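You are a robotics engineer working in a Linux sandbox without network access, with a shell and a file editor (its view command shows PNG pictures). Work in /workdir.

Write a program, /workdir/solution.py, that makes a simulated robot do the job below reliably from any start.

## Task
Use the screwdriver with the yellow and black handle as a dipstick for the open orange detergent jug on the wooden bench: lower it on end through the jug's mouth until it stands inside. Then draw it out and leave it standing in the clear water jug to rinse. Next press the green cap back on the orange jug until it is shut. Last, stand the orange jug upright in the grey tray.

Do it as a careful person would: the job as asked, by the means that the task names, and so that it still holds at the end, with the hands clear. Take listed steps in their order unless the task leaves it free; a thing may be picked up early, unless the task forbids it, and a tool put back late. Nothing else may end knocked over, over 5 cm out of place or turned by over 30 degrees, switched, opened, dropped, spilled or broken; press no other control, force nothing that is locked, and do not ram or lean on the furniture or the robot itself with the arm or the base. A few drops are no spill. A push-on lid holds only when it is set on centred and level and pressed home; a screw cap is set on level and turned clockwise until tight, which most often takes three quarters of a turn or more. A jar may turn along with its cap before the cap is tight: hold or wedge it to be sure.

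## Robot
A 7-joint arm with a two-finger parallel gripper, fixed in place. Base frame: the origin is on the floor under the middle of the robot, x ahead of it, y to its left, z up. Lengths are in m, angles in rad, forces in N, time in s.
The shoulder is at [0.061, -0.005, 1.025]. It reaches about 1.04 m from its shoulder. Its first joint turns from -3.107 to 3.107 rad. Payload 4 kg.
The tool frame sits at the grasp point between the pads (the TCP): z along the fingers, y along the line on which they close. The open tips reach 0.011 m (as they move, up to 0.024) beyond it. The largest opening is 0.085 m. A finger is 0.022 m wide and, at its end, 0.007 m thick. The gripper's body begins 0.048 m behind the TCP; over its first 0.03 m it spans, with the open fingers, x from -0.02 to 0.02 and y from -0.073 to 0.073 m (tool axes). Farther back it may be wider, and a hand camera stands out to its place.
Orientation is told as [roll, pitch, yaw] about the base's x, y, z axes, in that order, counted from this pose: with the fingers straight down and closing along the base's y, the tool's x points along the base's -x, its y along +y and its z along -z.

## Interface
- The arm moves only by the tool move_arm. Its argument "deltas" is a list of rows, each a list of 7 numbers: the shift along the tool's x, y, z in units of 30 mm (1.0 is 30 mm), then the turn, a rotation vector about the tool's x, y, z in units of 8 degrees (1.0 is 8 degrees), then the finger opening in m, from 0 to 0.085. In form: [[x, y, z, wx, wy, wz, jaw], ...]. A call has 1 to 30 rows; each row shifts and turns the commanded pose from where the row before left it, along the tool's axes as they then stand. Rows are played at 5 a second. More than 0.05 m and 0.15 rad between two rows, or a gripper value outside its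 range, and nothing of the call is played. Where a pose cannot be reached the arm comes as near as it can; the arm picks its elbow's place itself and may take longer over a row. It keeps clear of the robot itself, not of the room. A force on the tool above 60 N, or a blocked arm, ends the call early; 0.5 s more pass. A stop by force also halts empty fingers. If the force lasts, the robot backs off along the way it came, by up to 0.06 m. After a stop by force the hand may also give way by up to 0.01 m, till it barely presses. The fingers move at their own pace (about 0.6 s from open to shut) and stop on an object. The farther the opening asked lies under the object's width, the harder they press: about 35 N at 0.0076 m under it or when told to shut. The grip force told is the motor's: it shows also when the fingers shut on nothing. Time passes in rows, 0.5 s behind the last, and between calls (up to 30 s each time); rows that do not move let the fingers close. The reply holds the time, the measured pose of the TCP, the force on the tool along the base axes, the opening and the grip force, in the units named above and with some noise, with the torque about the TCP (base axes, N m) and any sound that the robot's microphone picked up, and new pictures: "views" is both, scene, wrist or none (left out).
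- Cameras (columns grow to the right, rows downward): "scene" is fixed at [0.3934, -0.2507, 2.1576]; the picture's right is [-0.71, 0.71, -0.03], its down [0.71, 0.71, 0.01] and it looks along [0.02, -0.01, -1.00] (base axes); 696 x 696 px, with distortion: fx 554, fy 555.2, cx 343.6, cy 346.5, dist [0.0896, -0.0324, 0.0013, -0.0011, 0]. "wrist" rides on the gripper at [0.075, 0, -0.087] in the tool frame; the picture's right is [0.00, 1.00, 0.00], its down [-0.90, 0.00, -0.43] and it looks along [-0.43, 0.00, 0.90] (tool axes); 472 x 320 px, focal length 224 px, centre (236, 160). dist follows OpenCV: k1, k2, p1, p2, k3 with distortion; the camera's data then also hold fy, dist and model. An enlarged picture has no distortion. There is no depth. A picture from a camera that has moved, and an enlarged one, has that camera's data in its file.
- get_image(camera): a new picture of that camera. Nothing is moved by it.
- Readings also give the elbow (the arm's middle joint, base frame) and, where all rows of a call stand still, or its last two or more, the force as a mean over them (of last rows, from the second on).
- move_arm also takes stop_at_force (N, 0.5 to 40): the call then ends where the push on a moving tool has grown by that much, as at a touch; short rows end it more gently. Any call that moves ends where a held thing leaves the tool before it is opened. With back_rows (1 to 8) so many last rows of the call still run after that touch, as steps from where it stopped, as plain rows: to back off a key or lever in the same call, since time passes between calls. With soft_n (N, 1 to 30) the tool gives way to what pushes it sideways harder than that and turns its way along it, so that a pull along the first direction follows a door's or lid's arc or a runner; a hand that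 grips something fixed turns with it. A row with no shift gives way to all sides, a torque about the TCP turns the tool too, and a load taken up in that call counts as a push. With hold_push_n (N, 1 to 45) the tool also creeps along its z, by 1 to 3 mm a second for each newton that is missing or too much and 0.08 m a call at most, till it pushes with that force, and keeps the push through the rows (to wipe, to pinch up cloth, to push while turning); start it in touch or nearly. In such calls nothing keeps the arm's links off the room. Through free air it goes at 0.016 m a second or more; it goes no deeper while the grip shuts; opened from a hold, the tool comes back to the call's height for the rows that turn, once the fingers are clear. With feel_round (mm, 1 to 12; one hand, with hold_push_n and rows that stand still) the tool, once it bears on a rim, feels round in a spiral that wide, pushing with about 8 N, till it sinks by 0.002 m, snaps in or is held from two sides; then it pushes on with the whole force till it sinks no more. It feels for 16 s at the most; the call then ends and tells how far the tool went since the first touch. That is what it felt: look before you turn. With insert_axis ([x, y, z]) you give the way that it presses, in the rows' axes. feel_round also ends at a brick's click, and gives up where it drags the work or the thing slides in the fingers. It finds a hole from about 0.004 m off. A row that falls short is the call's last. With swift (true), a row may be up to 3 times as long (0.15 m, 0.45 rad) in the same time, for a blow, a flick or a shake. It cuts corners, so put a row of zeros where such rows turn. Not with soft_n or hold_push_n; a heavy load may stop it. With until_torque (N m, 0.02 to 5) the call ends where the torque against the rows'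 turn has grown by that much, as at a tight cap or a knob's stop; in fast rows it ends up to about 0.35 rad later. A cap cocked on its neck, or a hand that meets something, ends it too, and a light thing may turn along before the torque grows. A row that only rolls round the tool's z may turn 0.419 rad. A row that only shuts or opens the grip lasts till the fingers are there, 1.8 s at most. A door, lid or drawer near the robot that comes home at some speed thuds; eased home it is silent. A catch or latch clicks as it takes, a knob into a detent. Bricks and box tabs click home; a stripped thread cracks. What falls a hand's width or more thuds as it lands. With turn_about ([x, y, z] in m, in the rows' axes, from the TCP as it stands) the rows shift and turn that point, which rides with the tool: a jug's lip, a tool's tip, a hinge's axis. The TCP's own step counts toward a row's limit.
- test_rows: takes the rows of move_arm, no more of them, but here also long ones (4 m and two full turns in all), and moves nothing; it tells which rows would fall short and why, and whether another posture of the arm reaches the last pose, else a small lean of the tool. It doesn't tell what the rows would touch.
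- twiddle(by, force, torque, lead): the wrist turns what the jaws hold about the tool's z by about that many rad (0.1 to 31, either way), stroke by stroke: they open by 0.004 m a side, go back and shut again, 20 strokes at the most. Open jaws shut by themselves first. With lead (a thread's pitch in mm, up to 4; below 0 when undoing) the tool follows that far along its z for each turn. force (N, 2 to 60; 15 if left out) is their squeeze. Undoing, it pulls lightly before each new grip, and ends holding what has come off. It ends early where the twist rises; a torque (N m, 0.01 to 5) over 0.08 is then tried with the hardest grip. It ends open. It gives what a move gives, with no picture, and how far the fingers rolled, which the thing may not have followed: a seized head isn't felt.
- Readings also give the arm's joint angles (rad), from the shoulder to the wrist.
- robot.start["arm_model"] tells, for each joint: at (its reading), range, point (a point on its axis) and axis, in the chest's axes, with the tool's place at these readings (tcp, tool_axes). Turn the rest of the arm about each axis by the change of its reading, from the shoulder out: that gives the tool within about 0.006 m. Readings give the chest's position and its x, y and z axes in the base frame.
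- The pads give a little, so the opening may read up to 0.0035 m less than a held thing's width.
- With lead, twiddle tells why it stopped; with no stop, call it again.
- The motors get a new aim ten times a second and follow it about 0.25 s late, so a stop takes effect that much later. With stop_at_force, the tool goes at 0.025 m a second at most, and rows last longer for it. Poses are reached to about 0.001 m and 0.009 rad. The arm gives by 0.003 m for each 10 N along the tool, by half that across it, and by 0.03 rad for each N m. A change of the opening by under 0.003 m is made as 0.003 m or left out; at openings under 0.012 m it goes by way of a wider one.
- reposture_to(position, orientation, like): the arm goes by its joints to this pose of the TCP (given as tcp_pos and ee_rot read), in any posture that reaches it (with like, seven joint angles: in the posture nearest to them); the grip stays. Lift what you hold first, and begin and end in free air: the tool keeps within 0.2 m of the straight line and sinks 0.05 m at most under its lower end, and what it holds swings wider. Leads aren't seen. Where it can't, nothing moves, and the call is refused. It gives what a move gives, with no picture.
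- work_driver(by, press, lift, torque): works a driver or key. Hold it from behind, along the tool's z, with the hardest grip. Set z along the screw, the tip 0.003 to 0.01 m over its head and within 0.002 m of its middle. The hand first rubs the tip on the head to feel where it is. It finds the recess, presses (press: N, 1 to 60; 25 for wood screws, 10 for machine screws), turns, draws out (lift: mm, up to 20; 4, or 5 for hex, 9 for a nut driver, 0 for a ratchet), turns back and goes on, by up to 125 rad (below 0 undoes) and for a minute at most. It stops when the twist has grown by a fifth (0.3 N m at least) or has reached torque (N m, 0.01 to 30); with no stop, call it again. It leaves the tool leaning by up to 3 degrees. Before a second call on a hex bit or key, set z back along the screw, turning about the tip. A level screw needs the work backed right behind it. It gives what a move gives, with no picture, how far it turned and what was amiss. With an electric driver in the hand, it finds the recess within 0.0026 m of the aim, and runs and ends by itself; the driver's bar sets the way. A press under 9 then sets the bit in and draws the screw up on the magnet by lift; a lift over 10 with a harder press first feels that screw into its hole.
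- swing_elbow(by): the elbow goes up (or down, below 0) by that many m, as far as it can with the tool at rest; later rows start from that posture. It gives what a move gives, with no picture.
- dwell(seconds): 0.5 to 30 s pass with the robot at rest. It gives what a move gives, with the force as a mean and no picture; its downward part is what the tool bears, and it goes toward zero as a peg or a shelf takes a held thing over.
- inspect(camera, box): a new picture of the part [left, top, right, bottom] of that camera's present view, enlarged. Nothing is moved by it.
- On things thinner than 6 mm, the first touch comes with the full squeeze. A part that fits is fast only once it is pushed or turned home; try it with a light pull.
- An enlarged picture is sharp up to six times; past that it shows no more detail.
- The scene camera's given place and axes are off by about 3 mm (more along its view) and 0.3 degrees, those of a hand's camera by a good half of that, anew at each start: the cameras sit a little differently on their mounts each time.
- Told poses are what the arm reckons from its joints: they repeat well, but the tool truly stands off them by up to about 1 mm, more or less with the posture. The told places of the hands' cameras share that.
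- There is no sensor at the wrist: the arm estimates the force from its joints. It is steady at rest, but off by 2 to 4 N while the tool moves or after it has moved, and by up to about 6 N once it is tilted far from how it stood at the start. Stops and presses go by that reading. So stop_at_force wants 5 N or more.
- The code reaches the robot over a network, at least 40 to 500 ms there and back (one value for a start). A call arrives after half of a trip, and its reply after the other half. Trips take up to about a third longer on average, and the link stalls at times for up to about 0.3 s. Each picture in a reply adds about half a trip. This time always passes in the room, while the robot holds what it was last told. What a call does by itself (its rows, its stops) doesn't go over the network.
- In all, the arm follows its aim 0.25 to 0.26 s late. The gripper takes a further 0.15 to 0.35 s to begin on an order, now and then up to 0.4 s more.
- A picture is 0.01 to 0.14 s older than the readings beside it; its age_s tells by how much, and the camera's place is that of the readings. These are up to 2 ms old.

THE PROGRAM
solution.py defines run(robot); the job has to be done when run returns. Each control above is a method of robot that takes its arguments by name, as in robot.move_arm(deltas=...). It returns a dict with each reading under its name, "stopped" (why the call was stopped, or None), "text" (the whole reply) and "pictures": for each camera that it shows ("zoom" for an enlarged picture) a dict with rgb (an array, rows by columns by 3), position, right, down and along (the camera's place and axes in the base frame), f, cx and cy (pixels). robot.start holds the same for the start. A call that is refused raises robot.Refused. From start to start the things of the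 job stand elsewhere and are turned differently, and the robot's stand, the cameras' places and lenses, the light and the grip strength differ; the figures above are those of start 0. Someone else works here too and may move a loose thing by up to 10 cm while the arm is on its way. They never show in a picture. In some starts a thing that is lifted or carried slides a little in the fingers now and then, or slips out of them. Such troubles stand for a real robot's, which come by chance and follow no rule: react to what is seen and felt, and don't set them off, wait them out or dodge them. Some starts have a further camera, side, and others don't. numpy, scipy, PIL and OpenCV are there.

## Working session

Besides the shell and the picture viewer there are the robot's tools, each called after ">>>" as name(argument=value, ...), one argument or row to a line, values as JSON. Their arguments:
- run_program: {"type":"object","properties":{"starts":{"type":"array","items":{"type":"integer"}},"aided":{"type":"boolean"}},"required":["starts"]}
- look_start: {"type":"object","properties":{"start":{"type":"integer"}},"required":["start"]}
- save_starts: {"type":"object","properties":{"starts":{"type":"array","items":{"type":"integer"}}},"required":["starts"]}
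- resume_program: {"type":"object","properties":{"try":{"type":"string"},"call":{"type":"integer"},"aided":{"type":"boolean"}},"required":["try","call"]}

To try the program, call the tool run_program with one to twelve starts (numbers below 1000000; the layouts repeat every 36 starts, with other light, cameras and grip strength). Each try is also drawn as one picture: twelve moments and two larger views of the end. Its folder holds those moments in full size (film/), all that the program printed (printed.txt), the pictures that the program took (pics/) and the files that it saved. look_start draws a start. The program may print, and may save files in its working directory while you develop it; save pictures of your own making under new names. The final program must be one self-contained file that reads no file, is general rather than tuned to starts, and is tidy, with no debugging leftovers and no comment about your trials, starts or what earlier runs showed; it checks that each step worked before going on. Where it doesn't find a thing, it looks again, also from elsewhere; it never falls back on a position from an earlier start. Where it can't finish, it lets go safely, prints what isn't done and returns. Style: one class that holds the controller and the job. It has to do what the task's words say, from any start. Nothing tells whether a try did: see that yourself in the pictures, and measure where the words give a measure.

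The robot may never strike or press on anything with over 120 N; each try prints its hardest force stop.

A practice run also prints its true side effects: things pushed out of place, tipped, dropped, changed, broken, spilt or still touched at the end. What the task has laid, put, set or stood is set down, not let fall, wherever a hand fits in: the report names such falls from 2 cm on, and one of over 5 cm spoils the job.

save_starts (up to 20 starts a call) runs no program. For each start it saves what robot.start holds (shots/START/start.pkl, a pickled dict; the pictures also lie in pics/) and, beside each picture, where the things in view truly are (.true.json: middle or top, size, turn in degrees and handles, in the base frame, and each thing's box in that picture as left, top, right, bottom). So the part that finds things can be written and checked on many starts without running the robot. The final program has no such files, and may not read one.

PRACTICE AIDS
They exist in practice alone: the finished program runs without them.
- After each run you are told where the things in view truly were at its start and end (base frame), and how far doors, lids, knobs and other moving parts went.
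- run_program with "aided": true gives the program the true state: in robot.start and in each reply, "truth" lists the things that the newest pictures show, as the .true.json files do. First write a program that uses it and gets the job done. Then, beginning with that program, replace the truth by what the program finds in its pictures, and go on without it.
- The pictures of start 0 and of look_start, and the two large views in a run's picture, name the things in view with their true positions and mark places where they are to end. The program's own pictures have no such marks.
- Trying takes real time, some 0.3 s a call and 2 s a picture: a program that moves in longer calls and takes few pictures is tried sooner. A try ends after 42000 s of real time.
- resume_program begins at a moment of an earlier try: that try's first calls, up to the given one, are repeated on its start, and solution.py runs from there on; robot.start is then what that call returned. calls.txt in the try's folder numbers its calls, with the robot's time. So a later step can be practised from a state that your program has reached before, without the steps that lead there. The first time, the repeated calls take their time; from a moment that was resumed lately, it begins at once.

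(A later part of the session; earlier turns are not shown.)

>>> run_program(
  starts=[21,22,23,24,25,26,27,28],
  aided=true,
)

```text
start 21: the program ran to its end; ended at 277 s after 141 calls; force stops 0; side effects: none; picture: runs/012_start21/film.png
truly, at the start (base frame, m): flat screwdriver middle [0.405, -0.568, 0.895], turned -65.0 degrees; detergent jug middle [0.526, -0.465, 0.962], turned 127.0 degrees; water jug middle [0.162, -0.711, 0.955], turned -166.0 degrees; odds and ends tray middle [0.748, -0.252, 0.895], turned -64.0 degrees; tea lights box middle [0.722, 0.195, 1.36], turned -46.0 degrees
truly, at the end (base frame, m): flat screwdriver middle [0.175, -0.728, 0.988], turned 72.0 degrees; detergent jug middle [0.445, -0.516, 0.962], turned 128.0 degrees; water jug middle [0.162, -0.712, 0.955], turned -167.0 degrees; odds and ends tray middle [0.748, -0.252, 0.895], turned -64.0 degrees; detergent jug cap middle [0.459, -0.534, 1.051], turned 121.0 degrees; hose washer middle [0.669, -0.584, 1.211], turned -139.0 degrees; brass screws drawer middle [0.687, -0.604, 1.154], slid to 0.0 (shut 0.0, open 0.105); wood glue bottle middle [0.608, -0.723, 1.151], turned -137.0 degrees; end caps drawer middle [0.687, -0.604, 1.084], slid to 0.0 (shut 0.0, open 0.105); hose washers drawer middle [0.687, -0.604, 1.224], slid to 0.0 (shut 0.0, open 0.105); dry lube can middle [0.548, -0.776, 1.156], turned -144.0 degrees; hose washer middle [0.697, -0.612, 1.211], turned -141.0 degrees; eye screw middle [0.725, -0.528, 1.141], turned -144.0 degrees; wall plugs drawer middle [0.687, -0.604, 1.294], slid to -0.0 (shut 0.0, open 0.105); eye screws drawer middle [0.742, -0.549, 1.154], slid to 0.0 (shut 0.0, open 0.105); wall plug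 middle [0.698, -0.611, 1.284], turned -136.0 degrees
truly, parts that move: end caps drawer slides from 0 (shut) to 105 (open) mm: 0 at the start, 0 to 0 on the way, 0 at the end; brass screws drawer slides from 0 (shut) to 105 (open) mm: 0 at the start, 0 to 0 on the way, 0 at the end; sandpaper drawer slides from 0 (shut) to 320 (open) mm: 0 at the start, 0 to 0 on the way, 0 at the end; hose washers drawer slides from 0 (shut) to 105 (open) mm: 0 at the start, 0 to 0 on the way, 0 at the end; spacers drawer slides from 0 (shut) to 105 (open) mm: -0 at the start, -0 to -0 on the way, -0 at the end; driver drawer slides from 0 (shut) to 320 (open) mm: 0 at the start, 0 to 0 on the way, 0 at the end; eye screws drawer slides from 0 (shut) to 105 (open) mm: 0 at the start, 0 to 0 on the way, 0 at the end; shelf pins drawer slides from 0 (shut) to 105 (open) mm: 0 at the start, 0 to 0 on the way, 0 at the end
236 Trouble: the cap came off the jug
247 Trouble: the hand met something on its way
249 Trouble: the hand met something on its way
251 Trouble: the hand met something on its way
253 Trouble: the hand met something on its way
255 Trouble: the hand met something on its way
256 Trouble: the hand met something on its way
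258 Trouble: the hand met something on its way
260 Trouble: the hand met something on its way
262 Trouble: the hand met something on its way
264 Trouble: the hand met something on its way
266 Trouble: the hand met something on its way
267 Trouble: the hand met something on its way
269 Trouble: the hand met something on its way
277 Not done: standing the orange jug in the tray

start 22: the program ran to its end; ended at 207 s after 109 calls; force stops 0; side effects: none; picture: runs/012_start22/film.png
truly, at the start (base frame, m): flat screwdriver middle [0.342, -0.534, 0.895], turned -81.0 degrees; detergent jug middle [0.589, -0.391, 0.962], turned -132.0 degrees; water jug middle [0.161, -0.666, 0.955], turned 162.0 degrees; odds and ends tray middle [0.769, -0.179, 0.895], turned -76.0 degrees
truly, at the end (base frame, m): flat screwdriver middle [0.177, -0.693, 0.988], turned 70.0 degrees; detergent jug middle [0.755, -0.185, 0.966], turned -112.0 degrees; water jug middle [0.161, -0.666, 0.955], turned 162.0 degrees; odds and ends tray middle [0.769, -0.179, 0.895], turned -76.0 degrees
truly, parts that move: sandpaper drawer slides from 0 (shut) to 320 (open) mm: 0 at the start, 0 to 0 on the way, 0 at the end; end caps drawer slides from 0 (shut) to 105 (open) mm: 0 at the start, 0 to 0 on the way, 0 at the end; brass screws drawer slides from 0 (shut) to 105 (open) mm: 0 at the start, 0 to 0 on the way, 0 at the end; hose washers drawer slides from 0 (shut) to 105 (open) mm: 0 at the start, 0 to 0 on the way, 0 at the end; driver drawer slides from 0 (shut) to 320 (open) mm: 0 at the start, 0 to 0 on the way, 0 at the end; spacers drawer slides from 0 (shut) to 105 (open) mm: -0 at the start, -0 to -0 on the way, -0 at the end; eye screws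 drawer slides from 0 (shut) to 105 (open) mm: 0 at the start, 0 to 0 on the way, 0 at the end; shelf pins drawer slides from 0 (shut) to 105 (open) mm: 0 at the start, 0 to 0 on the way, 0 at the end

start 23: the program ran to its end; ended at 351 s after 162 calls; force stops 0; side effects: none; picture: runs/012_start23/film.png
truly, at the start (base frame, m): flat screwdriver middle [0.312, -0.477, 0.895], turned -172.0 degrees; detergent jug middle [0.555, -0.419, 0.962], turned 44.0 degrees; water jug middle [0.127, -0.616, 0.955], turned 57.0 degrees; odds and ends tray middle [0.689, -0.105, 0.895], turned 74.0 degrees; detergent jug cap middle [0.544, -0.234, 0.899], turned 135.0 degrees; tea lights box middle [0.686, 0.23, 1.36], turned -46.0 degrees
truly, at the end (base frame, m): flat screwdriver middle [0.106, -0.655, 0.988], turned 66.0 degrees; detergent jug middle [0.69, -0.098, 0.966], turned 78.0 degrees; water jug middle [0.127, -0.616, 0.955], turned 57.0 degrees; odds and ends tray middle [0.689, -0.105, 0.895], turned 74.0 degrees
truly, parts that move: machine bolts drawer slides from 0 (shut) to 105 (open) mm: 0 at the start, 0 to 0 on the way, 0 at the end; wall plugs drawer slides from 0 (shut) to 105 (open) mm: -0 at the start, -0 to -0 on the way, -0 at the end; hose washers drawer slides from 0 (shut) to 105 (open) mm: 0 at the start, 0 to 0 on the way, 0 at the end; brass screws drawer slides from 0 (shut) to 105 (open) mm: 0 at the start, 0 to 0 on the way, 0 at the end; sandpaper drawer slides from 0 (shut) to 320 (open) mm: 0 at the start, 0 to 0 on the way, 0 at the end; end caps drawer slides from 0 (shut) to 105 (open) mm: 0 at the start, 0 to 0 on the way, 0 at the end; spacers drawer slides from 0 (shut) to 105 (open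) mm: -0 at the start, -0 to -0 on the way, -0 at the end; driver drawer slides from 0 (shut) to 320 (open) mm: 0 at the start, 0 to 0 on the way, 0 at the end
231 Trouble: the arm was stopped in row 11: the held thing left the tool; the commanded pose is now the measured one
233 Trouble: the cap and the orange jug slipped from the fingers
271 Trouble: the arm was stopped in row 7: the held thing left the tool; the commanded pose is now the measured one
274 Trouble: the cap and the orange jug slipped from the fingers

start 24: the program ran to its end; ended at 304 s after 129 calls; force stops 0; side effects: none; picture: runs/012_start24/film.png
truly, at the start (base frame, m): flat screwdriver middle [0.313, -0.529, 0.895], turned -180.0 degrees; detergent jug middle [0.512, -0.489, 0.962], turned -41.0 degrees; water jug middle [0.098, -0.728, 0.955], turned 128.0 degrees; odds and ends tray middle [0.712, -0.264, 0.895], turned -155.0 degrees; detergent jug cap middle [0.514, -0.334, 0.899], turned 135.0 degrees
truly, at the end (base frame, m): flat screwdriver middle [0.1, -0.766, 0.989], turned 61.0 degrees; detergent jug middle [0.718, -0.275, 0.966], turned -15.0 degrees; water jug middle [0.098, -0.729, 0.955], turned 128.0 degrees; odds and ends tray middle [0.712, -0.264, 0.895], turned -155.0 degrees
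truly, parts that move: sandpaper drawer slides from 0 (shut) to 320 (open) mm: 0 at the start, 0 to 0 on the way, 0 at the end; end caps drawer slides from 0 (shut) to 105 (open) mm: 0 at the start, 0 to 0 on the way, 0 at the end; brass screws drawer slides from 0 (shut) to 105 (open) mm: 0 at the start, 0 to 0 on the way, 0 at the end; hose washers drawer slides from 0 (shut) to 105 (open) mm: 0 at the start, 0 to 0 on the way, 0 at the end; eye screws drawer slides from 0 (shut) to 105 (open) mm: 0 at the start, 0 to 0 on the way, 0 at the end; wall plugs drawer slides from 0 (shut) to 105 (open) mm: -0 at the start, -0 to -0 on the way, -0 at the end; shelf pins drawer slides from 0 (shut) to 105 (open) mm: 0 at the start, 0 to 0 on the way, 0 at the end; flat washers drawer slides from 0 (shut) to 105 (open) mm: 0 at the start, 0 to 0 on the way, 0 at the end

start 25: the program ran to its end; ended at 379 s after 181 calls; force stops 0; side effects: none; picture: runs/012_start25/film.png
truly, at the start (base frame, m): flat screwdriver middle [0.489, -0.484, 0.895], turned -144.0 degrees; detergent jug middle [0.446, -0.374, 0.962], turned 35.0 degrees; water jug middle [0.152, -0.663, 0.955], turned -56.0 degrees; odds and ends tray middle [0.708, -0.139, 0.895], turned -80.0 degrees; detergent jug cap middle [0.567, -0.281, 0.899], turned 135.0 degrees
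truly, at the end (base frame, m): flat screwdriver middle [0.125, -0.662, 0.989], turned 74.0 degrees; detergent jug middle [0.719, -0.127, 0.966], turned 69.0 degrees; water jug middle [0.152, -0.663, 0.955], turned -56.0 degrees; odds and ends tray middle [0.708, -0.139, 0.895], turned -80.0 degrees
truly, parts that move: end caps drawer slides from 0 (shut) to 105 (open) mm: 0 at the start, 0 to 0 on the way, 0 at the end; brass screws drawer slides from 0 (shut) to 105 (open) mm: 0 at the start, 0 to 0 on the way, 0 at the end; spacers drawer slides from 0 (shut) to 105 (open) mm: -0 at the start, -0 to -0 on the way, -0 at the end; eye screws drawer slides from 0 (shut) to 105 (open) mm: 0 at the start, 0 to 0 on the way, 0 at the end; driver drawer slides from 0 (shut) to 320 (open) mm: 0 at the start, 0 to 0 on the way, 0 at the end; large plugs drawer slides from 0 (shut) to 105 (open) mm: 0 at the start, 0 to 0 on the way, 0 at the end; tap seals drawer slides from 0 (shut) to 105 (open) mm: 0 at the start, 0 to 0 on the way, 0 at the end; wall plugs drawer slides from 0 (shut) to 105 (open) mm: -0 at the start, -0 to -0 on the way, -0 at the end
76 Trouble: the screwdriver slipped from the fingers
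194 Trouble: the screwdriver slipped from the fingers

start 26: the program ran to its end; ended at 266 s after 121 calls; force stops 0; side effects: none; picture: runs/012_start26/film.png
truly, at the start (base frame, m): flat screwdriver middle [0.322, -0.516, 0.895], turned -77.0 degrees; detergent jug middle [0.364, -0.303, 0.962], turned 175.0 degrees; water jug middle [0.11, -0.582, 0.955], turned 93.0 degrees; odds and ends tray middle [0.618, -0.27, 0.895], turned 46.0 degrees; hose washer middle [0.598, -0.513, 1.211], turned -139.0 degrees; wall plug middle [0.596, -0.515, 1.284], turned -127.0 degrees
truly, at the end (base frame, m): flat screwdriver middle [0.102, -0.623, 0.988], turned 62.0 degrees; detergent jug middle [0.607, -0.268, 0.966], turned -154.0 degrees; water jug middle [0.11, -0.582, 0.955], turned 93.0 degrees; odds and ends tray middle [0.618, -0.27, 0.895], turned 46.0 degrees
truly, parts that move: machine bolts drawer slides from 0 (shut) to 105 (open) mm: 0 at the start, 0 to 0 on the way, 0 at the end; wire nuts drawer slides from 0 (shut) to 105 (open) mm: 0 at the start, 0 to 0 on the way, 0 at the end; hex nuts drawer slides from 0 (shut) to 105 (open) mm: 0 at the start, 0 to 0 on the way, 0 at the end; wall plugs drawer slides from 0 (shut) to 105 (open) mm: -0 at the start, -0 to -0 on the way, -0 at the end; hose washers drawer slides from 0 (shut) to 105 (open) mm: 0 at the start, 0 to 0 on the way, 0 at the end; brass screws drawer slides from 0 (shut) to 105 (open) mm: 0 at the start, 0 to 0 on the way, 0 at the end; flat washers drawer slides from 0 (shut) to 105 (open) mm: 0 at the start, 0 to 0 on the way, 0 at the end; end caps drawer slides from 0 (shut) to 105 (open) mm: 0 at the start, 0 to 0 on the way, 0 at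 the end

start 27: the program ran to its end; ended at 239 s after 123 calls; force stops 0; side effects: none; picture: runs/012_start27/film.png
truly, at the start (base frame, m): flat screwdriver middle [0.332, -0.568, 0.895], turned 140.0 degrees; detergent jug middle [0.522, -0.441, 0.962], turned -135.0 degrees; water jug middle [0.155, -0.679, 0.955], turned 124.0 degrees; odds and ends tray middle [0.742, -0.15, 0.895], turned -88.0 degrees; detergent jug cap middle [0.46, -0.317, 0.899], turned 135.0 degrees
truly, at the end (base frame, m): flat screwdriver middle [0.161, -0.719, 0.988], turned 67.0 degrees; detergent jug middle [0.732, -0.156, 0.966], turned -110.0 degrees; water jug middle [0.155, -0.679, 0.955], turned 124.0 degrees; odds and ends tray middle [0.742, -0.15, 0.895], turned -88.0 degrees
truly, parts that move: machine bolts drawer slides from 0 (shut) to 105 (open) mm: 0 at the start, 0 to 0 on the way, 0 at the end; wire nuts drawer slides from 0 (shut) to 105 (open) mm: 0 at the start, 0 to 0 on the way, 0 at the end; hex nuts drawer slides from 0 (shut) to 105 (open) mm: 0 at the start, 0 to 0 on the way, 0 at the end; tap seals drawer slides from 0 (shut) to 105 (open) mm: 0 at the start, 0 to 0 on the way, 0 at the end; long screws drawer slides from 0 (shut) to 105 (open) mm: 0 at the start, 0 to 0 on the way, 0 at the end; felt pads drawer slides from 0 (shut) to 105 (open) mm: -0 at the start, -0 to -0 on the way, -0 at the end; cable clips drawer slides from 0 (shut) to 105 (open) mm: -0 at the start, -0 to -0 on the way, -0 at the end; wall plugs drawer slides from 0 (shut) to 105 (open) mm: -0 at the start, -0 to -0 on the way, -0 at the end

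start 28: the program ran to its end; ended at 225 s after 115 calls; force stops 0; side effects: none; picture: runs/012_start28/film.png
truly, at the start (base frame, m): flat screwdriver middle [0.202, -0.561, 0.895], turned -135.0 degrees; detergent jug middle [0.512, -0.434, 0.962], turned 25.0 degrees; water jug middle [0.063, -0.697, 0.955], turned 140.0 degrees; odds and ends tray middle [0.69, -0.089, 0.895], turned 96.0 degrees; detergent jug cap middle [0.457, -0.321, 0.899], turned 135.0 degrees
truly, at the end (base frame, m): flat screwdriver middle [0.069, -0.732, 0.988], turned 59.0 degrees; detergent jug middle [0.701, -0.082, 0.966], turned 64.0 degrees; water jug middle [0.063, -0.698, 0.955], turned 140.0 degrees; odds and ends tray middle [0.69, -0.089, 0.895], turned 96.0 degrees
truly, parts that move: machine bolts drawer slides from 0 (shut) to 105 (open) mm: 0 at the start, 0 to 0 on the way, 0 at the end; wire nuts drawer slides from 0 (shut) to 105 (open) mm: 0 at the start, 0 to 0 on the way, 0 at the end; wall plugs drawer slides from 0 (shut) to 105 (open) mm: -0 at the start, -0 to -0 on the way, -0 at the end; hose washers drawer slides from 0 (shut) to 105 (open) mm: 0 at the start, 0 to 0 on the way, 0 at the end; sandpaper drawer slides from 0 (shut) to 320 (open) mm: 0 at the start, 0 to 0 on the way, 0 at the end; end caps drawer slides from 0 (shut) to 105 (open) mm: 0 at the start, 0 to 0 on the way, 0 at the end; brass screws drawer slides from 0 (shut) to 105 (open) mm: 0 at the start, 0 to 0 on the way, 0 at the end; eye screws drawer slides from 0 (shut) to 105 (open) mm: 0 at the start, 0 to 0 on the way, 0 at the end
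```

```bash
cd /workdir; python dev/sum.py 012
```

```text
012_start21 grip 39.6 | reloc | below 0.84 | below 0.92 | capz 12 | 209 snap@press_cap F28.8 | 236 TROUBLE Trouble: the cap came off the jug | 247 TROUBLE Trouble: the hand met something on its way | 249 TROUBLE Trouble: the hand met something on its way | 251 TROUBLE Trouble: the hand met something on its way | 253 TROUBLE Trouble: the hand met something on its way | 255 TROUBLE Trouble: the hand met something on its way | 256 TROUBLE Trouble: the hand met something on its way | 258 TROUBLE Trouble: the hand met something on its way | 260 TROUBLE Trouble: the hand met something on its way | 262 TROUBLE Trouble: the hand met something on its way | 264 TROUBLE Trouble: the hand met something on its way | 266 TROUBLE Trouble: the hand met something on its way | 267 TROUBLE Trouble: the hand met something on its way | 269 TROUBLE Trouble: the hand met something on its way | 272 pop@grip | 277 TROUBLE Not done: standing the orange jug in the tray
012_start22 grip 28.9 | below 0.95 | below 0.97 | 115 P13 NOT water jug | capz 16 | 160 snap@press_cap F22.0 | 207 P27 err orange jug [11  0 -3]
012_start23 grip 31.6 | reloc | below 0.84 | below 0.98 | capz 12 | 204 snap@press_cap F14.2 | 231 STOP stopped in row 11: the held thing left the tool; the commanded pose is now the measured one | 231 TROUBLE Trouble: the arm was stopped in row 11: the held thing left the tool; the commanded pose is now th | 233 TROUBLE Trouble: the cap and the orange jug slipped from the fingers | 246 P28 MOVED orange jug [35 80  0] | 246 P28 MOVED cap [38 76  2] | 271 STOP stopped in row 7: the held thing left the tool; the commanded pose is now the measured one | 271 TROUBLE Trouble: the arm was stopped in row 7: the held thing left the tool;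 the commanded pose is now the | 274 TROUBLE Trouble: the cap and the orange jug slipped from the fingers | 351 P41 err orange jug [11  4 -3]
012_start24 37 P4 MOVED screwdriver [ -23 -108    0] | grip 27.5 | reloc | below 0.96 | below 0.90 | capz 13 | 241 snap@press_cap F21.6 | 304 P30 err orange jug [20  4 -3]
012_start25 grip 26.4 | reloc | 76 STOP stopped in row 7: the held thing left the tool; the commanded pose is now the measured one | 76 TROUBLE Trouble: the screwdriver slipped from the fingers | 89 P10 MOVED screwdriver [ 62 -20   0] | reloc | 146 P15 tip [-15   9   0] | below 0.95 | 194 STOP stopped in row 7: the held thing left the tool; the commanded pose is now the measured one | 194 TROUBLE Trouble: the screwdriver slipped from the fingers | below 0.90 | capz 26 | 302 STOP stopped in row 5: it sank and bears again, or is held from two sides; the commanded pose is now the m | 325 snap@press_cap F39.7 | 378 P42 err orange jug [12  9 -3]
012_start26 grip 42.8 | reloc | 45 P5 NOT water jug | below 0.92 | below 0.96 | capz 19 | 212 snap@press_cap F18.5
012_start27 grip 36.5 | reloc | below 0.83 | below 0.97 | capz 12 | 187 snap@press_cap F20.8 | 239 P29 err orange jug [10 -1 -3]
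012_start28 grip 39.8 | below 0.90 | below 0.83 | below 0.89 | capz 14 | 172 snap@press_cap F24.8 | 225 P29 err orange jug [12  3 -3]
```

```bash
cd /workdir; awk '$1>=209 && $1<=252' runs/012_start21/log.txt | cut -c1-190; tail -8 runs/012_start21/log.txt | cut -c1-190; echo ======; awk '$1>=219 && $1<=300' runs/012_start23/log.txt | grep -v "survey/travel" | cut -c1-190; grep -n heard runs/012_start2[35]/calls.txt | head
```

```text
209 HEARD ['heard: snap'] shut_jug/press_cap
209  mv shut_jug/press_cap [ 0.539 -0.484  1.069 -0.786  0.452] 1 err [-1  0 26] [-0.6, 3.5, 28.8] 0.0 
211  mv shut_jug/press_cap [ 0.538 -0.483  1.137 -0.79   0.45 ] 1 err [-1  0  0] [3.5, 1.5, -0.6] 0.0 
213  grip 0.085 0.0852 0.1
213 PIC 22 shut_jug/press_cap
213   loc cap True [ 0.54  -0.485  1.034  0.     0.   ] moved [ 0 -1 -1] err [ 0 -1  3] -118
217  mv stow_jug/look_down_at/travel [ 0.723 -0.244  1.029 -0.352  0.45 ] 3 err [ 0 -1  0] [1.7, -0.1, -0.5] 0.0852 
219 PIC 23 stow_jug/look_down_at
219   loc tray True [ 0.749 -0.252  0.88   2.012  0.   ] moved [-3  2  0] err [1 0 0] 179
223  mv stow_jug/look_aslant_at/travel [ 0.423 -0.364  1.179 -0.787  0.45 ] 1 err [ 0 -2  0] [1.8, 0.1, -0.2] 0.0852 
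224 PIC 24 stow_jug/look_aslant_at
224   loc orange jug True [ 0.536 -0.483  0.88   2.188  0.   ] moved [-4  2  0] err [-4  0  1] -2
226  mv stow_jug/approach/travel [ 0.54  -0.485  1.116 -0.269  0.45 ] 1 err [1 0 0] [1.6, 0.6, 0.1] 0.0852 
228 PIC 25 stow_jug/approach
228   loc cap True [ 0.541 -0.484  1.034  0.     0.   ] moved [1 1 0] err [1 0 3] -118
232  mv stow_jug/lower [ 0.541 -0.484  1.056 -0.269  0.45 ] 1 err [ 0 -1  0] [2.1, 1.2, -0.8] 0.0852 
233  grip 0 0.0723 40.4
235  mv stow_jug [ 0.541 -0.484  1.096 -0.269  0.45 ] 1 err [ 1 -1 -1] [3.4, 0.2, -4.8] 0.0723 
236 PIC 26 stow_jug/carry_to_tray
236 TROUBLE Trouble: the cap came off the jug
236 CLEAR ['standing the orange jug in the tray']
238  mv get_clear [ 0.542 -0.485  1.127 -0.271  0.452] 1 err [0 0 0] [2.2, -0.5, -5.6] 0.0723 
241  mv get_clear/put_down/lower [ 0.502 -0.49   1.114 -0.269  0.452] 1 err [1 0 2] [3.3, 0.6, -4.5] 0.0723 
244  mv get_clear/put_down/lower [ 0.485 -0.526  1.091 -0.282  0.451] 1 err [0 0 0] [1.6, -0.2, -4.5] 0.0723 
247  mv get_clear/put_down/lower [ 0.438 -0.544  1.021 -0.278  0.451] 1 err [23  9 36] [1.9, 0.5, -1.3] 0.0723 TOUCH
247 TROUBLE Trouble: the hand met something on its way
247 CLEAR ['standing the orange jug in the tray']
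249  mv get_clear/put_down/lower [ 0.439 -0.554  0.956 -0.266  0.45 ] 1 err [ 21  18 101] [1.6, 1.0, -2.0] 0.072 TOUCH
249 TROUBLE Trouble: the hand met something on its way
249 CLEAR ['standing the orange jug in the tray']
251  mv get_clear/put_down/lower [ 0.45  -0.556  0.987 -0.272  0.451] 1 err [11 20 69] [1.3, -0.8, -2.4] 0.072 TOUCH
251 TROUBLE Trouble: the hand met something on its way
251 CLEAR ['standing the orange jug in the tray']
269 TROUBLE Trouble: the hand met something on its way
270  mv give_up/let_go_below [ 0.461 -0.537  0.88  -0.268  0.449] 1 err [  0   1 176] [1.1, -0.6, -0.9] 0.0717 TOUCH
272 HEARD ['heard: pop'] give_up/let_go_below/release/grip
272  grip 0.085 0.0852 0.0
272 CLEAR ['standing the orange jug in the tray']
276  mv give_up/get_clear [ 0.461 -0.535  1.147 -0.269  0.445] 1 err [0 0 0] [2.7, -0.2, -0.7] 0.0852 
277  grip 0.085 0.0852 0.0
277 TROUBLE Not done: standing the orange jug in the tray
======
219  mv stow_jug/approach/travel [ 0.539 -0.437  1.116 -0.737  0.45 ] 1 err [ 0 -1 -1] [1.3, -0.2, 0.1] 0.0852 
220 PIC 25 stow_jug/approach
220   loc cap True [ 0.538 -0.436  1.032  0.     0.   ] moved [ 0  0 -1] err [-1  0  0] -118
223  mv stow_jug/lower [ 0.538 -0.436  1.056 -0.737  0.45 ] 1 err [0 0 0] [0.6, -0.4, 0.0] 0.0852 
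225  grip 0 0.0728 31.5
228  mv stow_jug [ 0.538 -0.436  1.096 -0.737  0.45 ] 1 err [0 0 0] [0.8, 0.7, -5.5] 0.0708 
231 STOP stopped in row 11: the held thing left the tool; the commanded pose is now the measured one
231 TROUBLE Trouble: the arm was stopped in row 11: the held thing left the tool; the commanded pose is now the measured one
231 CLEAR ['standing the orange jug in the tray']
233 TROUBLE Trouble: the cap and the orange jug slipped from the fingers
233 CLEAR ['standing the orange jug in the tray']
235  grip 0.085 0.0852 0.1
238 PIC 26 survey
242 PIC 27 survey
246 PIC 28 survey
246   loc orange jug True [ 0.574 -0.357  0.88   0.898  0.   ] moved [35 80  0] err [-1  3  1] -4
246   loc water jug True [ 0.115 -0.64   0.88   1.01   0.   ] moved [ 1 -1  0] err [ 0 -6  0] 1
246   loc cap True [ 0.577 -0.36   1.034  0.     0.   ] moved [38 76  2]
246   loc tray True [ 0.693 -0.103  0.88   1.301  0.   ] moved [4 3 0] err [4 2 0] 1
246   loc screwdriver True [ 0.093 -0.688  1.086 -1.996  1.275] moved [ 1 -1  0] err [ 2 -2  0] 2
256  mv stow_jug/look_down_at/travel [ 0.664 -0.099  1.029 -0.162  0.45 ] 1 err [1 0 0] [0.6, 0.9, -1.1] 0.0852 
257 PIC 29 stow_jug/look_down_at
257   loc tray True [ 0.689 -0.106  0.88   1.301  0.   ] moved [-4 -3  0] err [ 0 -1  0] 1
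260  mv stow_jug/look_aslant_at/travel [ 0.46  -0.26   1.179 -0.577  0.45 ] 1 err [0 0 0] [0.9, 1.0, 0.0] 0.0852 
261 PIC 30 stow_jug/look_aslant_at
261   loc orange jug True [ 0.571 -0.358  0.88   0.883  0.   ] moved [-2 -2  0] err [-4  1  1] -4
263  mv stow_jug/approach/travel [ 0.577 -0.36   1.116 -0.611  0.45 ] 1 err [ 0 -1  0] [1.2, 0.8, 0.0] 0.0852 
264 PIC 31 stow_jug/approach
264   loc cap True [ 0.575 -0.361  1.032  0.     0.   ] moved [-2 -1 -2] err [ 0 -2  1] -128
267  mv stow_jug/lower [ 0.575 -0.361  1.056 -0.611  0.45 ] 1 err [0 0 0] [1.3, -0.6, -0.5] 0.0852 
269  grip 0 0.0728 31.5
271 STOP stopped in row 7: the held thing left the tool; the commanded pose is now the measured one
271 TROUBLE Trouble: the arm was stopped in row 7: the held thing left the tool; the commanded pose is now the measured one
271 CLEAR ['standing the orange jug in the tray']
274 TROUBLE Trouble: the cap and the orange jug slipped from the fingers
274 CLEAR ['standing the orange jug in the tray']
276  mv get_clear [ 0.575 -0.362  1.156 -0.615  0.455] 1 err [0 0 0] [1.1, 0.4, -0.6] 0.0 
277  grip 0.085 0.0852 0.0
281 PIC 32 survey
285 PIC 33 survey
290 PIC 34 survey
290   loc orange jug True [ 0.571 -0.365  0.88   0.898  0.   ] moved [-4 -4  0] err [0 2 1] -4
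290   loc water jug True [ 0.114 -0.639  0.88   0.995  0.   ] moved [-1  1  0] err [-1 -5  0] 0
290   loc cap True [ 0.571 -0.367  1.036  0.     0.   ] moved [-4 -6  4]
290   loc tray True [ 0.693 -0.103  0.88   1.29   0.   ] moved [4 3 0] err [4 2 0] 0
290   loc screwdriver True [ 0.093 -0.688  1.086 -1.985  1.275] moved [ 1 -1  0] err [ 3 -2  0] 3
300  mv stow_jug/look_down_at/travel [ 0.663 -0.099  1.029 -0.162  0.45 ] 1 err [ 0 -1 -2] [0.4, 1.4, -1.3] 0.0852 
```

```bash
cd /workdir; awk '($1>=62 && $1<=92) || ($1>=172 && $1<=235) || ($1>=275 && $1<=330)' runs/012_start25/log.txt | grep -v "survey/travel" | cut -c1-190
```

```text
63  mv dip/stand_driver_in/take_driver/pick_up_driver/approach/travel [ 0.579 -0.423  0.967  1.08  -0.436] 2 err [0 1 0] [-0.8, -0.4, 0.5] 0.0655 
66 PIC 6 dip/stand_driver_in/take_driver/pick_up_driver/approach
66   loc screwdriver True [ 0.585 -0.406  0.895  1.091  0.   ] moved [-3  0  0] err [-1  3  0] 0
69  mv dip/stand_driver_in/take_driver/pick_up_driver/lower [ 0.576 -0.423  0.907  1.08  -0.436] 1 err [-1  0 -1] [0.0, -0.2, 0.9] 0.0655 
71  grip 0 0.034 26.8
73  mv dip/stand_driver_in/take_driver/pick_up_driver [ 0.576 -0.423  0.967  1.08  -0.436] 1 err [0 0 0] [1.3, -0.9, -1.4] 0.034 
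73 PIC 7 dip/stand_driver_in/take_driver
73   held screwdriver [20 -4  7] 25.0 -0.2 err [-3 -1 -3] tip [-10   2  -2]
76 STOP stopped in row 7: the held thing left the tool; the commanded pose is now the measured one
76 TROUBLE Trouble: the screwdriver slipped from the fingers
76 CLEAR ['standing the screwdriver in the orange jug', 'standing the screwdriver in the water jug', 'pressing the cap shut', 'standing the orange jug in the tray']
77  grip 0.085 0.0848 0.0
82 PIC 8 survey
86 PIC 9 survey
89 PIC 10 survey
89   loc orange jug True [ 0.428 -0.382  0.88   0.602  0.   ] moved [-1  0  0] err [1 5 1] 0
89   loc water jug True [ 0.141 -0.641  0.88   5.307  0.   ] moved [0 1 0] err [1 4 0] 0
89   loc cap True [ 0.568 -0.277  0.88   0.     0.   ] moved [ 0 -1  0]
89   loc tray True [ 0.709 -0.135  0.88   1.754  0.   ] moved [0 0 0] err [1 4 0] -179
89   loc screwdriver True [ 0.647 -0.426  0.895  0.581  0.   ] moved [ 62 -20   0] err [ 3  4 -2] -4
174  mv dip/stand_driver_in/lower [ 0.43  -0.391  1.094 -1.317  0.944] 1 err [ 0  0 -1] [-0.1, 0.2, 2.5] 0.032 
177  mv dip/stand_driver_in/set_down [ 0.43  -0.391  1.059 -1.317  0.944] 1 err [ 0  0 16] [1.0, -1.5, 3.5] 0.0317 TOUCH
179  grip 0.065 0.0655 0.1
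180  mv dip/stand_driver_in [ 0.413 -0.328  1.123 -1.318  0.941] 1 err [0 1 1] [1.1, -2.6, 0.4] 0.0655 
181 PIC 18 dip/stand_driver_in
181   loc screwdriver True [ 0.435 -0.402  1.093 -1.209  1.422] moved [ 2 -2 -1] err [-1  1 -1] -16
182  grip 0.065 0.0655 0.1
183  mv rinse/stand_driver_in/take_driver/draw_driver_from/approach/travel [ 0.414 -0.323  1.119 -1.317  0.987] 1 err [ 0  0 -1] [0.3, -1.9, 3.3] 0.0655 
184 PIC 19 rinse/stand_driver_in/take_driver/draw_driver_from/approach
184   loc screwdriver True [ 0.435 -0.402  1.093 -1.237  1.419] moved [0 0 0] err [ 0  1 -1] -18
188  mv rinse/stand_driver_in/take_driver/draw_driver_from/lower [ 0.431 -0.388  1.075 -1.317  0.987] 1 err [ 0 -1  1] [0.8, 0.5, 2.1] 0.0655 
190  grip 0 0.0317 26.4
192  mv rinse/stand_driver_in/take_driver/draw_driver_from/lower [ 0.426 -0.375  1.096 -1.317  1.138] 1 err [0 0 2] [0.1, -2.2, 1.0] 0.0317 
194 STOP stopped in row 7: the held thing left the tool; the commanded pose is now the measured one
194 TROUBLE Trouble: the screwdriver slipped from the fingers
194 CLEAR ['standing the screwdriver in the water jug', 'pressing the cap shut', 'standing the orange jug in the tray']
196  mv get_clear [ 0.427 -0.376  1.161 -1.316  1.143] 1 err [0 0 0] [1.2, -1.5, 1.0] 0.0 
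198  grip 0.085 0.0851 0.0
202 PIC 20 survey
205 PIC 21 survey
208 PIC 22 survey
208   loc orange jug True [ 0.429 -0.383  0.88   0.595  0.   ] moved [-1  4  0] err [2 4 1] -1
208   loc water jug True [ 0.142 -0.641  0.88   5.292  0.   ] moved [1 0 0] err [2 4 0] -1
208   loc cap True [ 0.568 -0.277  0.88   0.     0.   ] moved [0 0 0]
208   loc tray True [ 0.71  -0.135  0.88   1.754  0.   ] moved [0 0 0] err [2 4 0] -179
208   loc screwdriver True [ 0.432 -0.387  1.094 -0.898  1.477] moved [-2 11  2] err [-1  4 -1] -37
213  grip 0.065 0.0652 0.1
216  mv rinse/stand_driver_in/take_driver/draw_driver_from/approach/travel [ 0.375 -0.327  1.116 -0.805  1.041] 1 err [0 0 0] [0.3, -1.4, 2.7] 0.0652 
218 PIC 23 rinse/stand_driver_in/take_driver/draw_driver_from/approach
218   loc screwdriver True [ 0.433 -0.39   1.094 -0.975  1.457] moved [ 1 -3  0] err [ 0  1 -1] -42
223  mv rinse/stand_driver_in/take_driver/draw_driver_from/lower [ 0.424 -0.38   1.076 -0.805  1.041] 1 err [1 0 0] [-0.2, -0.4, 2.1] 0.0652 
225  grip 0 0.034 26.0
227  mv rinse/stand_driver_in/take_driver/draw_driver_from/lower [ 0.421 -0.374  1.097 -0.805  1.154] 1 err [ 0 -1  0] [-0.5, -1.4, 1.1] 0.034 
235  mv rinse/stand_driver_in/take_driver/draw_driver_from/lower [ 0.421 -0.374  1.262 -0.805  1.154] 1 err [-1  0  0] [0.8, -1.1, 0.0] 0.034 
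276  mv shut_jug/take_cap/look_down_at/travel [ 0.547 -0.256  1.029 -0.761  0.45 ] 2 err [0 0 2] [0.6, -0.7, 1.0] 0.0851 
276 PIC 28 shut_jug/take_cap/look_down_at
276   loc cap True [ 0.568 -0.279  0.88   0.     0.   ] moved [ 0 -2  0] err [1 2 0] -135
279  mv shut_jug/take_cap/approach/travel [ 0.568 -0.279  0.964 -1.549  0.45 ] 1 err [0 0 0] [0.2, -0.8, 0.1] 0.0851 
280 PIC 29 shut_jug/take_cap/approach
280   loc cap True [ 0.569 -0.281  0.88   0.     0.   ] moved [ 1 -2  0] err [2 0 0] -135
283  mv shut_jug/take_cap/lower [ 0.569 -0.281  0.904 -1.549  0.45 ] 1 err [-1 -1 -1] [1.3, 0.3, 2.0] 0.0851 
285  grip 0 0.0716 26.6
286 PIC 30 shut_jug/take_cap
286   held cap [-11  -1  23] -25.8 -0.1 err [ 1  0 -2] true tilt 0
288  mv shut_jug/take_cap [ 0.569 -0.281  0.964 -1.549  0.45 ] 1 err [0 0 1] [1.4, 0.4, -1.1] 0.0713 
290  mv shut_jug/set_cap_on/approach/travel [ 0.457 -0.281  1.11  -1.851  0.45 ] 2 err [0 0 0] [0.7, 0.8, -1.0] 0.0707 
291 PIC 31 shut_jug/set_cap_on/approach
291   held cap [-10   0  21] -25.8 0.2 err [ 1 -1  0] true tilt 2
291   loc orange jug True [ 0.429 -0.387  0.88   0.636  0.   ] moved [ 0 -5  0] err [2 0 1] 1
294  mv shut_jug/set_cap_on [ 0.429 -0.387  1.093 -1.851  0.45 ] 1 err [0 0 0] [0.2, 1.1, 1.0] 0.0707 
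295  mv shut_jug/set_cap_on/settle [ 0.429 -0.387  1.076 -1.851  0.45 ] 1 err [0 0 0] [0.7, 0.1, 0.4] 0.0707 
296  mv shut_jug/set_cap_on/settle [ 0.429 -0.387  1.076 -1.851  0.45 ] 1 err [0 0 0] [1.0, -0.3, -0.3] 0.0707 
298  mv shut_jug/set_cap_on [ 0.429 -0.387  1.043 -1.851  0.45 ] 1 err [ 0  0 26] [0.2, -0.4, 0.3] 0.0707 TOUCH
302 STOP stopped in row 5: it sank and bears again, or is held from two sides; the commanded pose is now the measured one
303 PIC 32 shut_jug/set_cap_on
303   held cap [-13   0  21] -25.8 3.8 err [ 0 -1 -1] true tilt 16
305  grip 0.085 0.0851 0.1
306  mv shut_jug/set_cap_on [ 0.431 -0.385  1.119 -1.851  0.517] 1 err [ 0 -1  0] [-0.1, -0.8, -1.4] 0.0851 
307 PIC 33 shut_jug/set_cap_on
307   loc cap True [ 0.433 -0.383  1.038  0.     0.   ] moved [2 2 3] err [1 0 2] -115
308  mv shut_jug/press_cap/approach/travel [ 0.434 -0.38   1.142 -1.845  0.45 ] 1 err [1 0 1] [0.1, -0.5, 0.2] 0.0851 
309 PIC 34 shut_jug/press_cap/approach
309   loc cap True [ 0.433 -0.383  1.04   0.     0.   ] moved [0 0 2] err [1 0 4] -115
311  grip 0 0.0 21.5
315  mv shut_jug/press_cap [ 0.433 -0.38   1.09  -1.845  0.45 ] 1 err [ 0  1 11] [0.0, 0.1, 1.7] 0.0 TOUCH
316  mv shut_jug/press_cap [ 0.433 -0.379  1.098 -1.844  0.445] 1 err [1 0 2] [-0.6, -0.1, 5.2] 0.0 
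317  mv shut_jug/press_cap [ 0.433 -0.379  1.095 -1.844  0.445] 1 err [ 1 -1  5] [-1.0, 0.4, 8.5] 0.0 
318  mv shut_jug/press_cap [ 0.433 -0.379  1.093 -1.844  0.445] 1 err [ 1 -1  7] [-1.1, 0.8, 11.7] 0.0 
318  mv shut_jug/press_cap [ 0.433 -0.379  1.09  -1.844  0.445] 1 err [ 1 -1 10] [-1.2, 1.4, 16.1] 0.0 
319  mv shut_jug/press_cap [ 0.433 -0.379  1.088 -1.844  0.445] 1 err [ 1 -1 12] [-1.8, 1.9, 19.8] 0.0 
320  mv shut_jug/press_cap [ 0.433 -0.379  1.085 -1.844  0.445] 1 err [ 0  0 15] [-2.4, 1.5, 23.6] 0.0 
321  mv shut_jug/press_cap [ 0.433 -0.379  1.083 -1.844  0.445] 1 err [ 0  0 17] [-2.6, 1.8, 26.5] 0.0 
322  mv shut_jug/press_cap [ 0.433 -0.379  1.08  -1.844  0.445] 1 err [ 0  0 19] [-3.3, 2.5, 31.2] 0.0 
322  mv shut_jug/press_cap [ 0.433 -0.379  1.078 -1.844  0.445] 1 err [ 0 -1 22] [-3.7, 2.9, 34.2] 0.0 
323  mv shut_jug/press_cap [ 0.433 -0.379  1.075 -1.844  0.445] 1 err [ 0 -1 24] [-4.2, 3.7, 38.6] 0.0 
324  mv shut_jug/press_cap [ 0.433 -0.379  1.073 -1.844  0.445] 1 err [-1 -3 26] [-3.9, 1.3, 39.6] 0.0 
325 HEARD ['heard: snap'] shut_jug/press_cap
325  mv shut_jug/press_cap [ 0.433 -0.379  1.07  -1.844  0.445] 1 err [-5 -6 25] [-8.6, -2.8, 39.7] 0.0 
327  mv shut_jug/press_cap [ 0.433 -0.38   1.142 -1.845  0.45 ] 1 err [ 1  0 -1] [0.7, 0.6, -1.2] 0.0 
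328  grip 0.085 0.0848 0.1
329 PIC 35 shut_jug/press_cap
329   loc cap True [ 0.429 -0.387  1.034  0.     0.   ] moved [-4 -5 -6] err [1 1 3] -111
```

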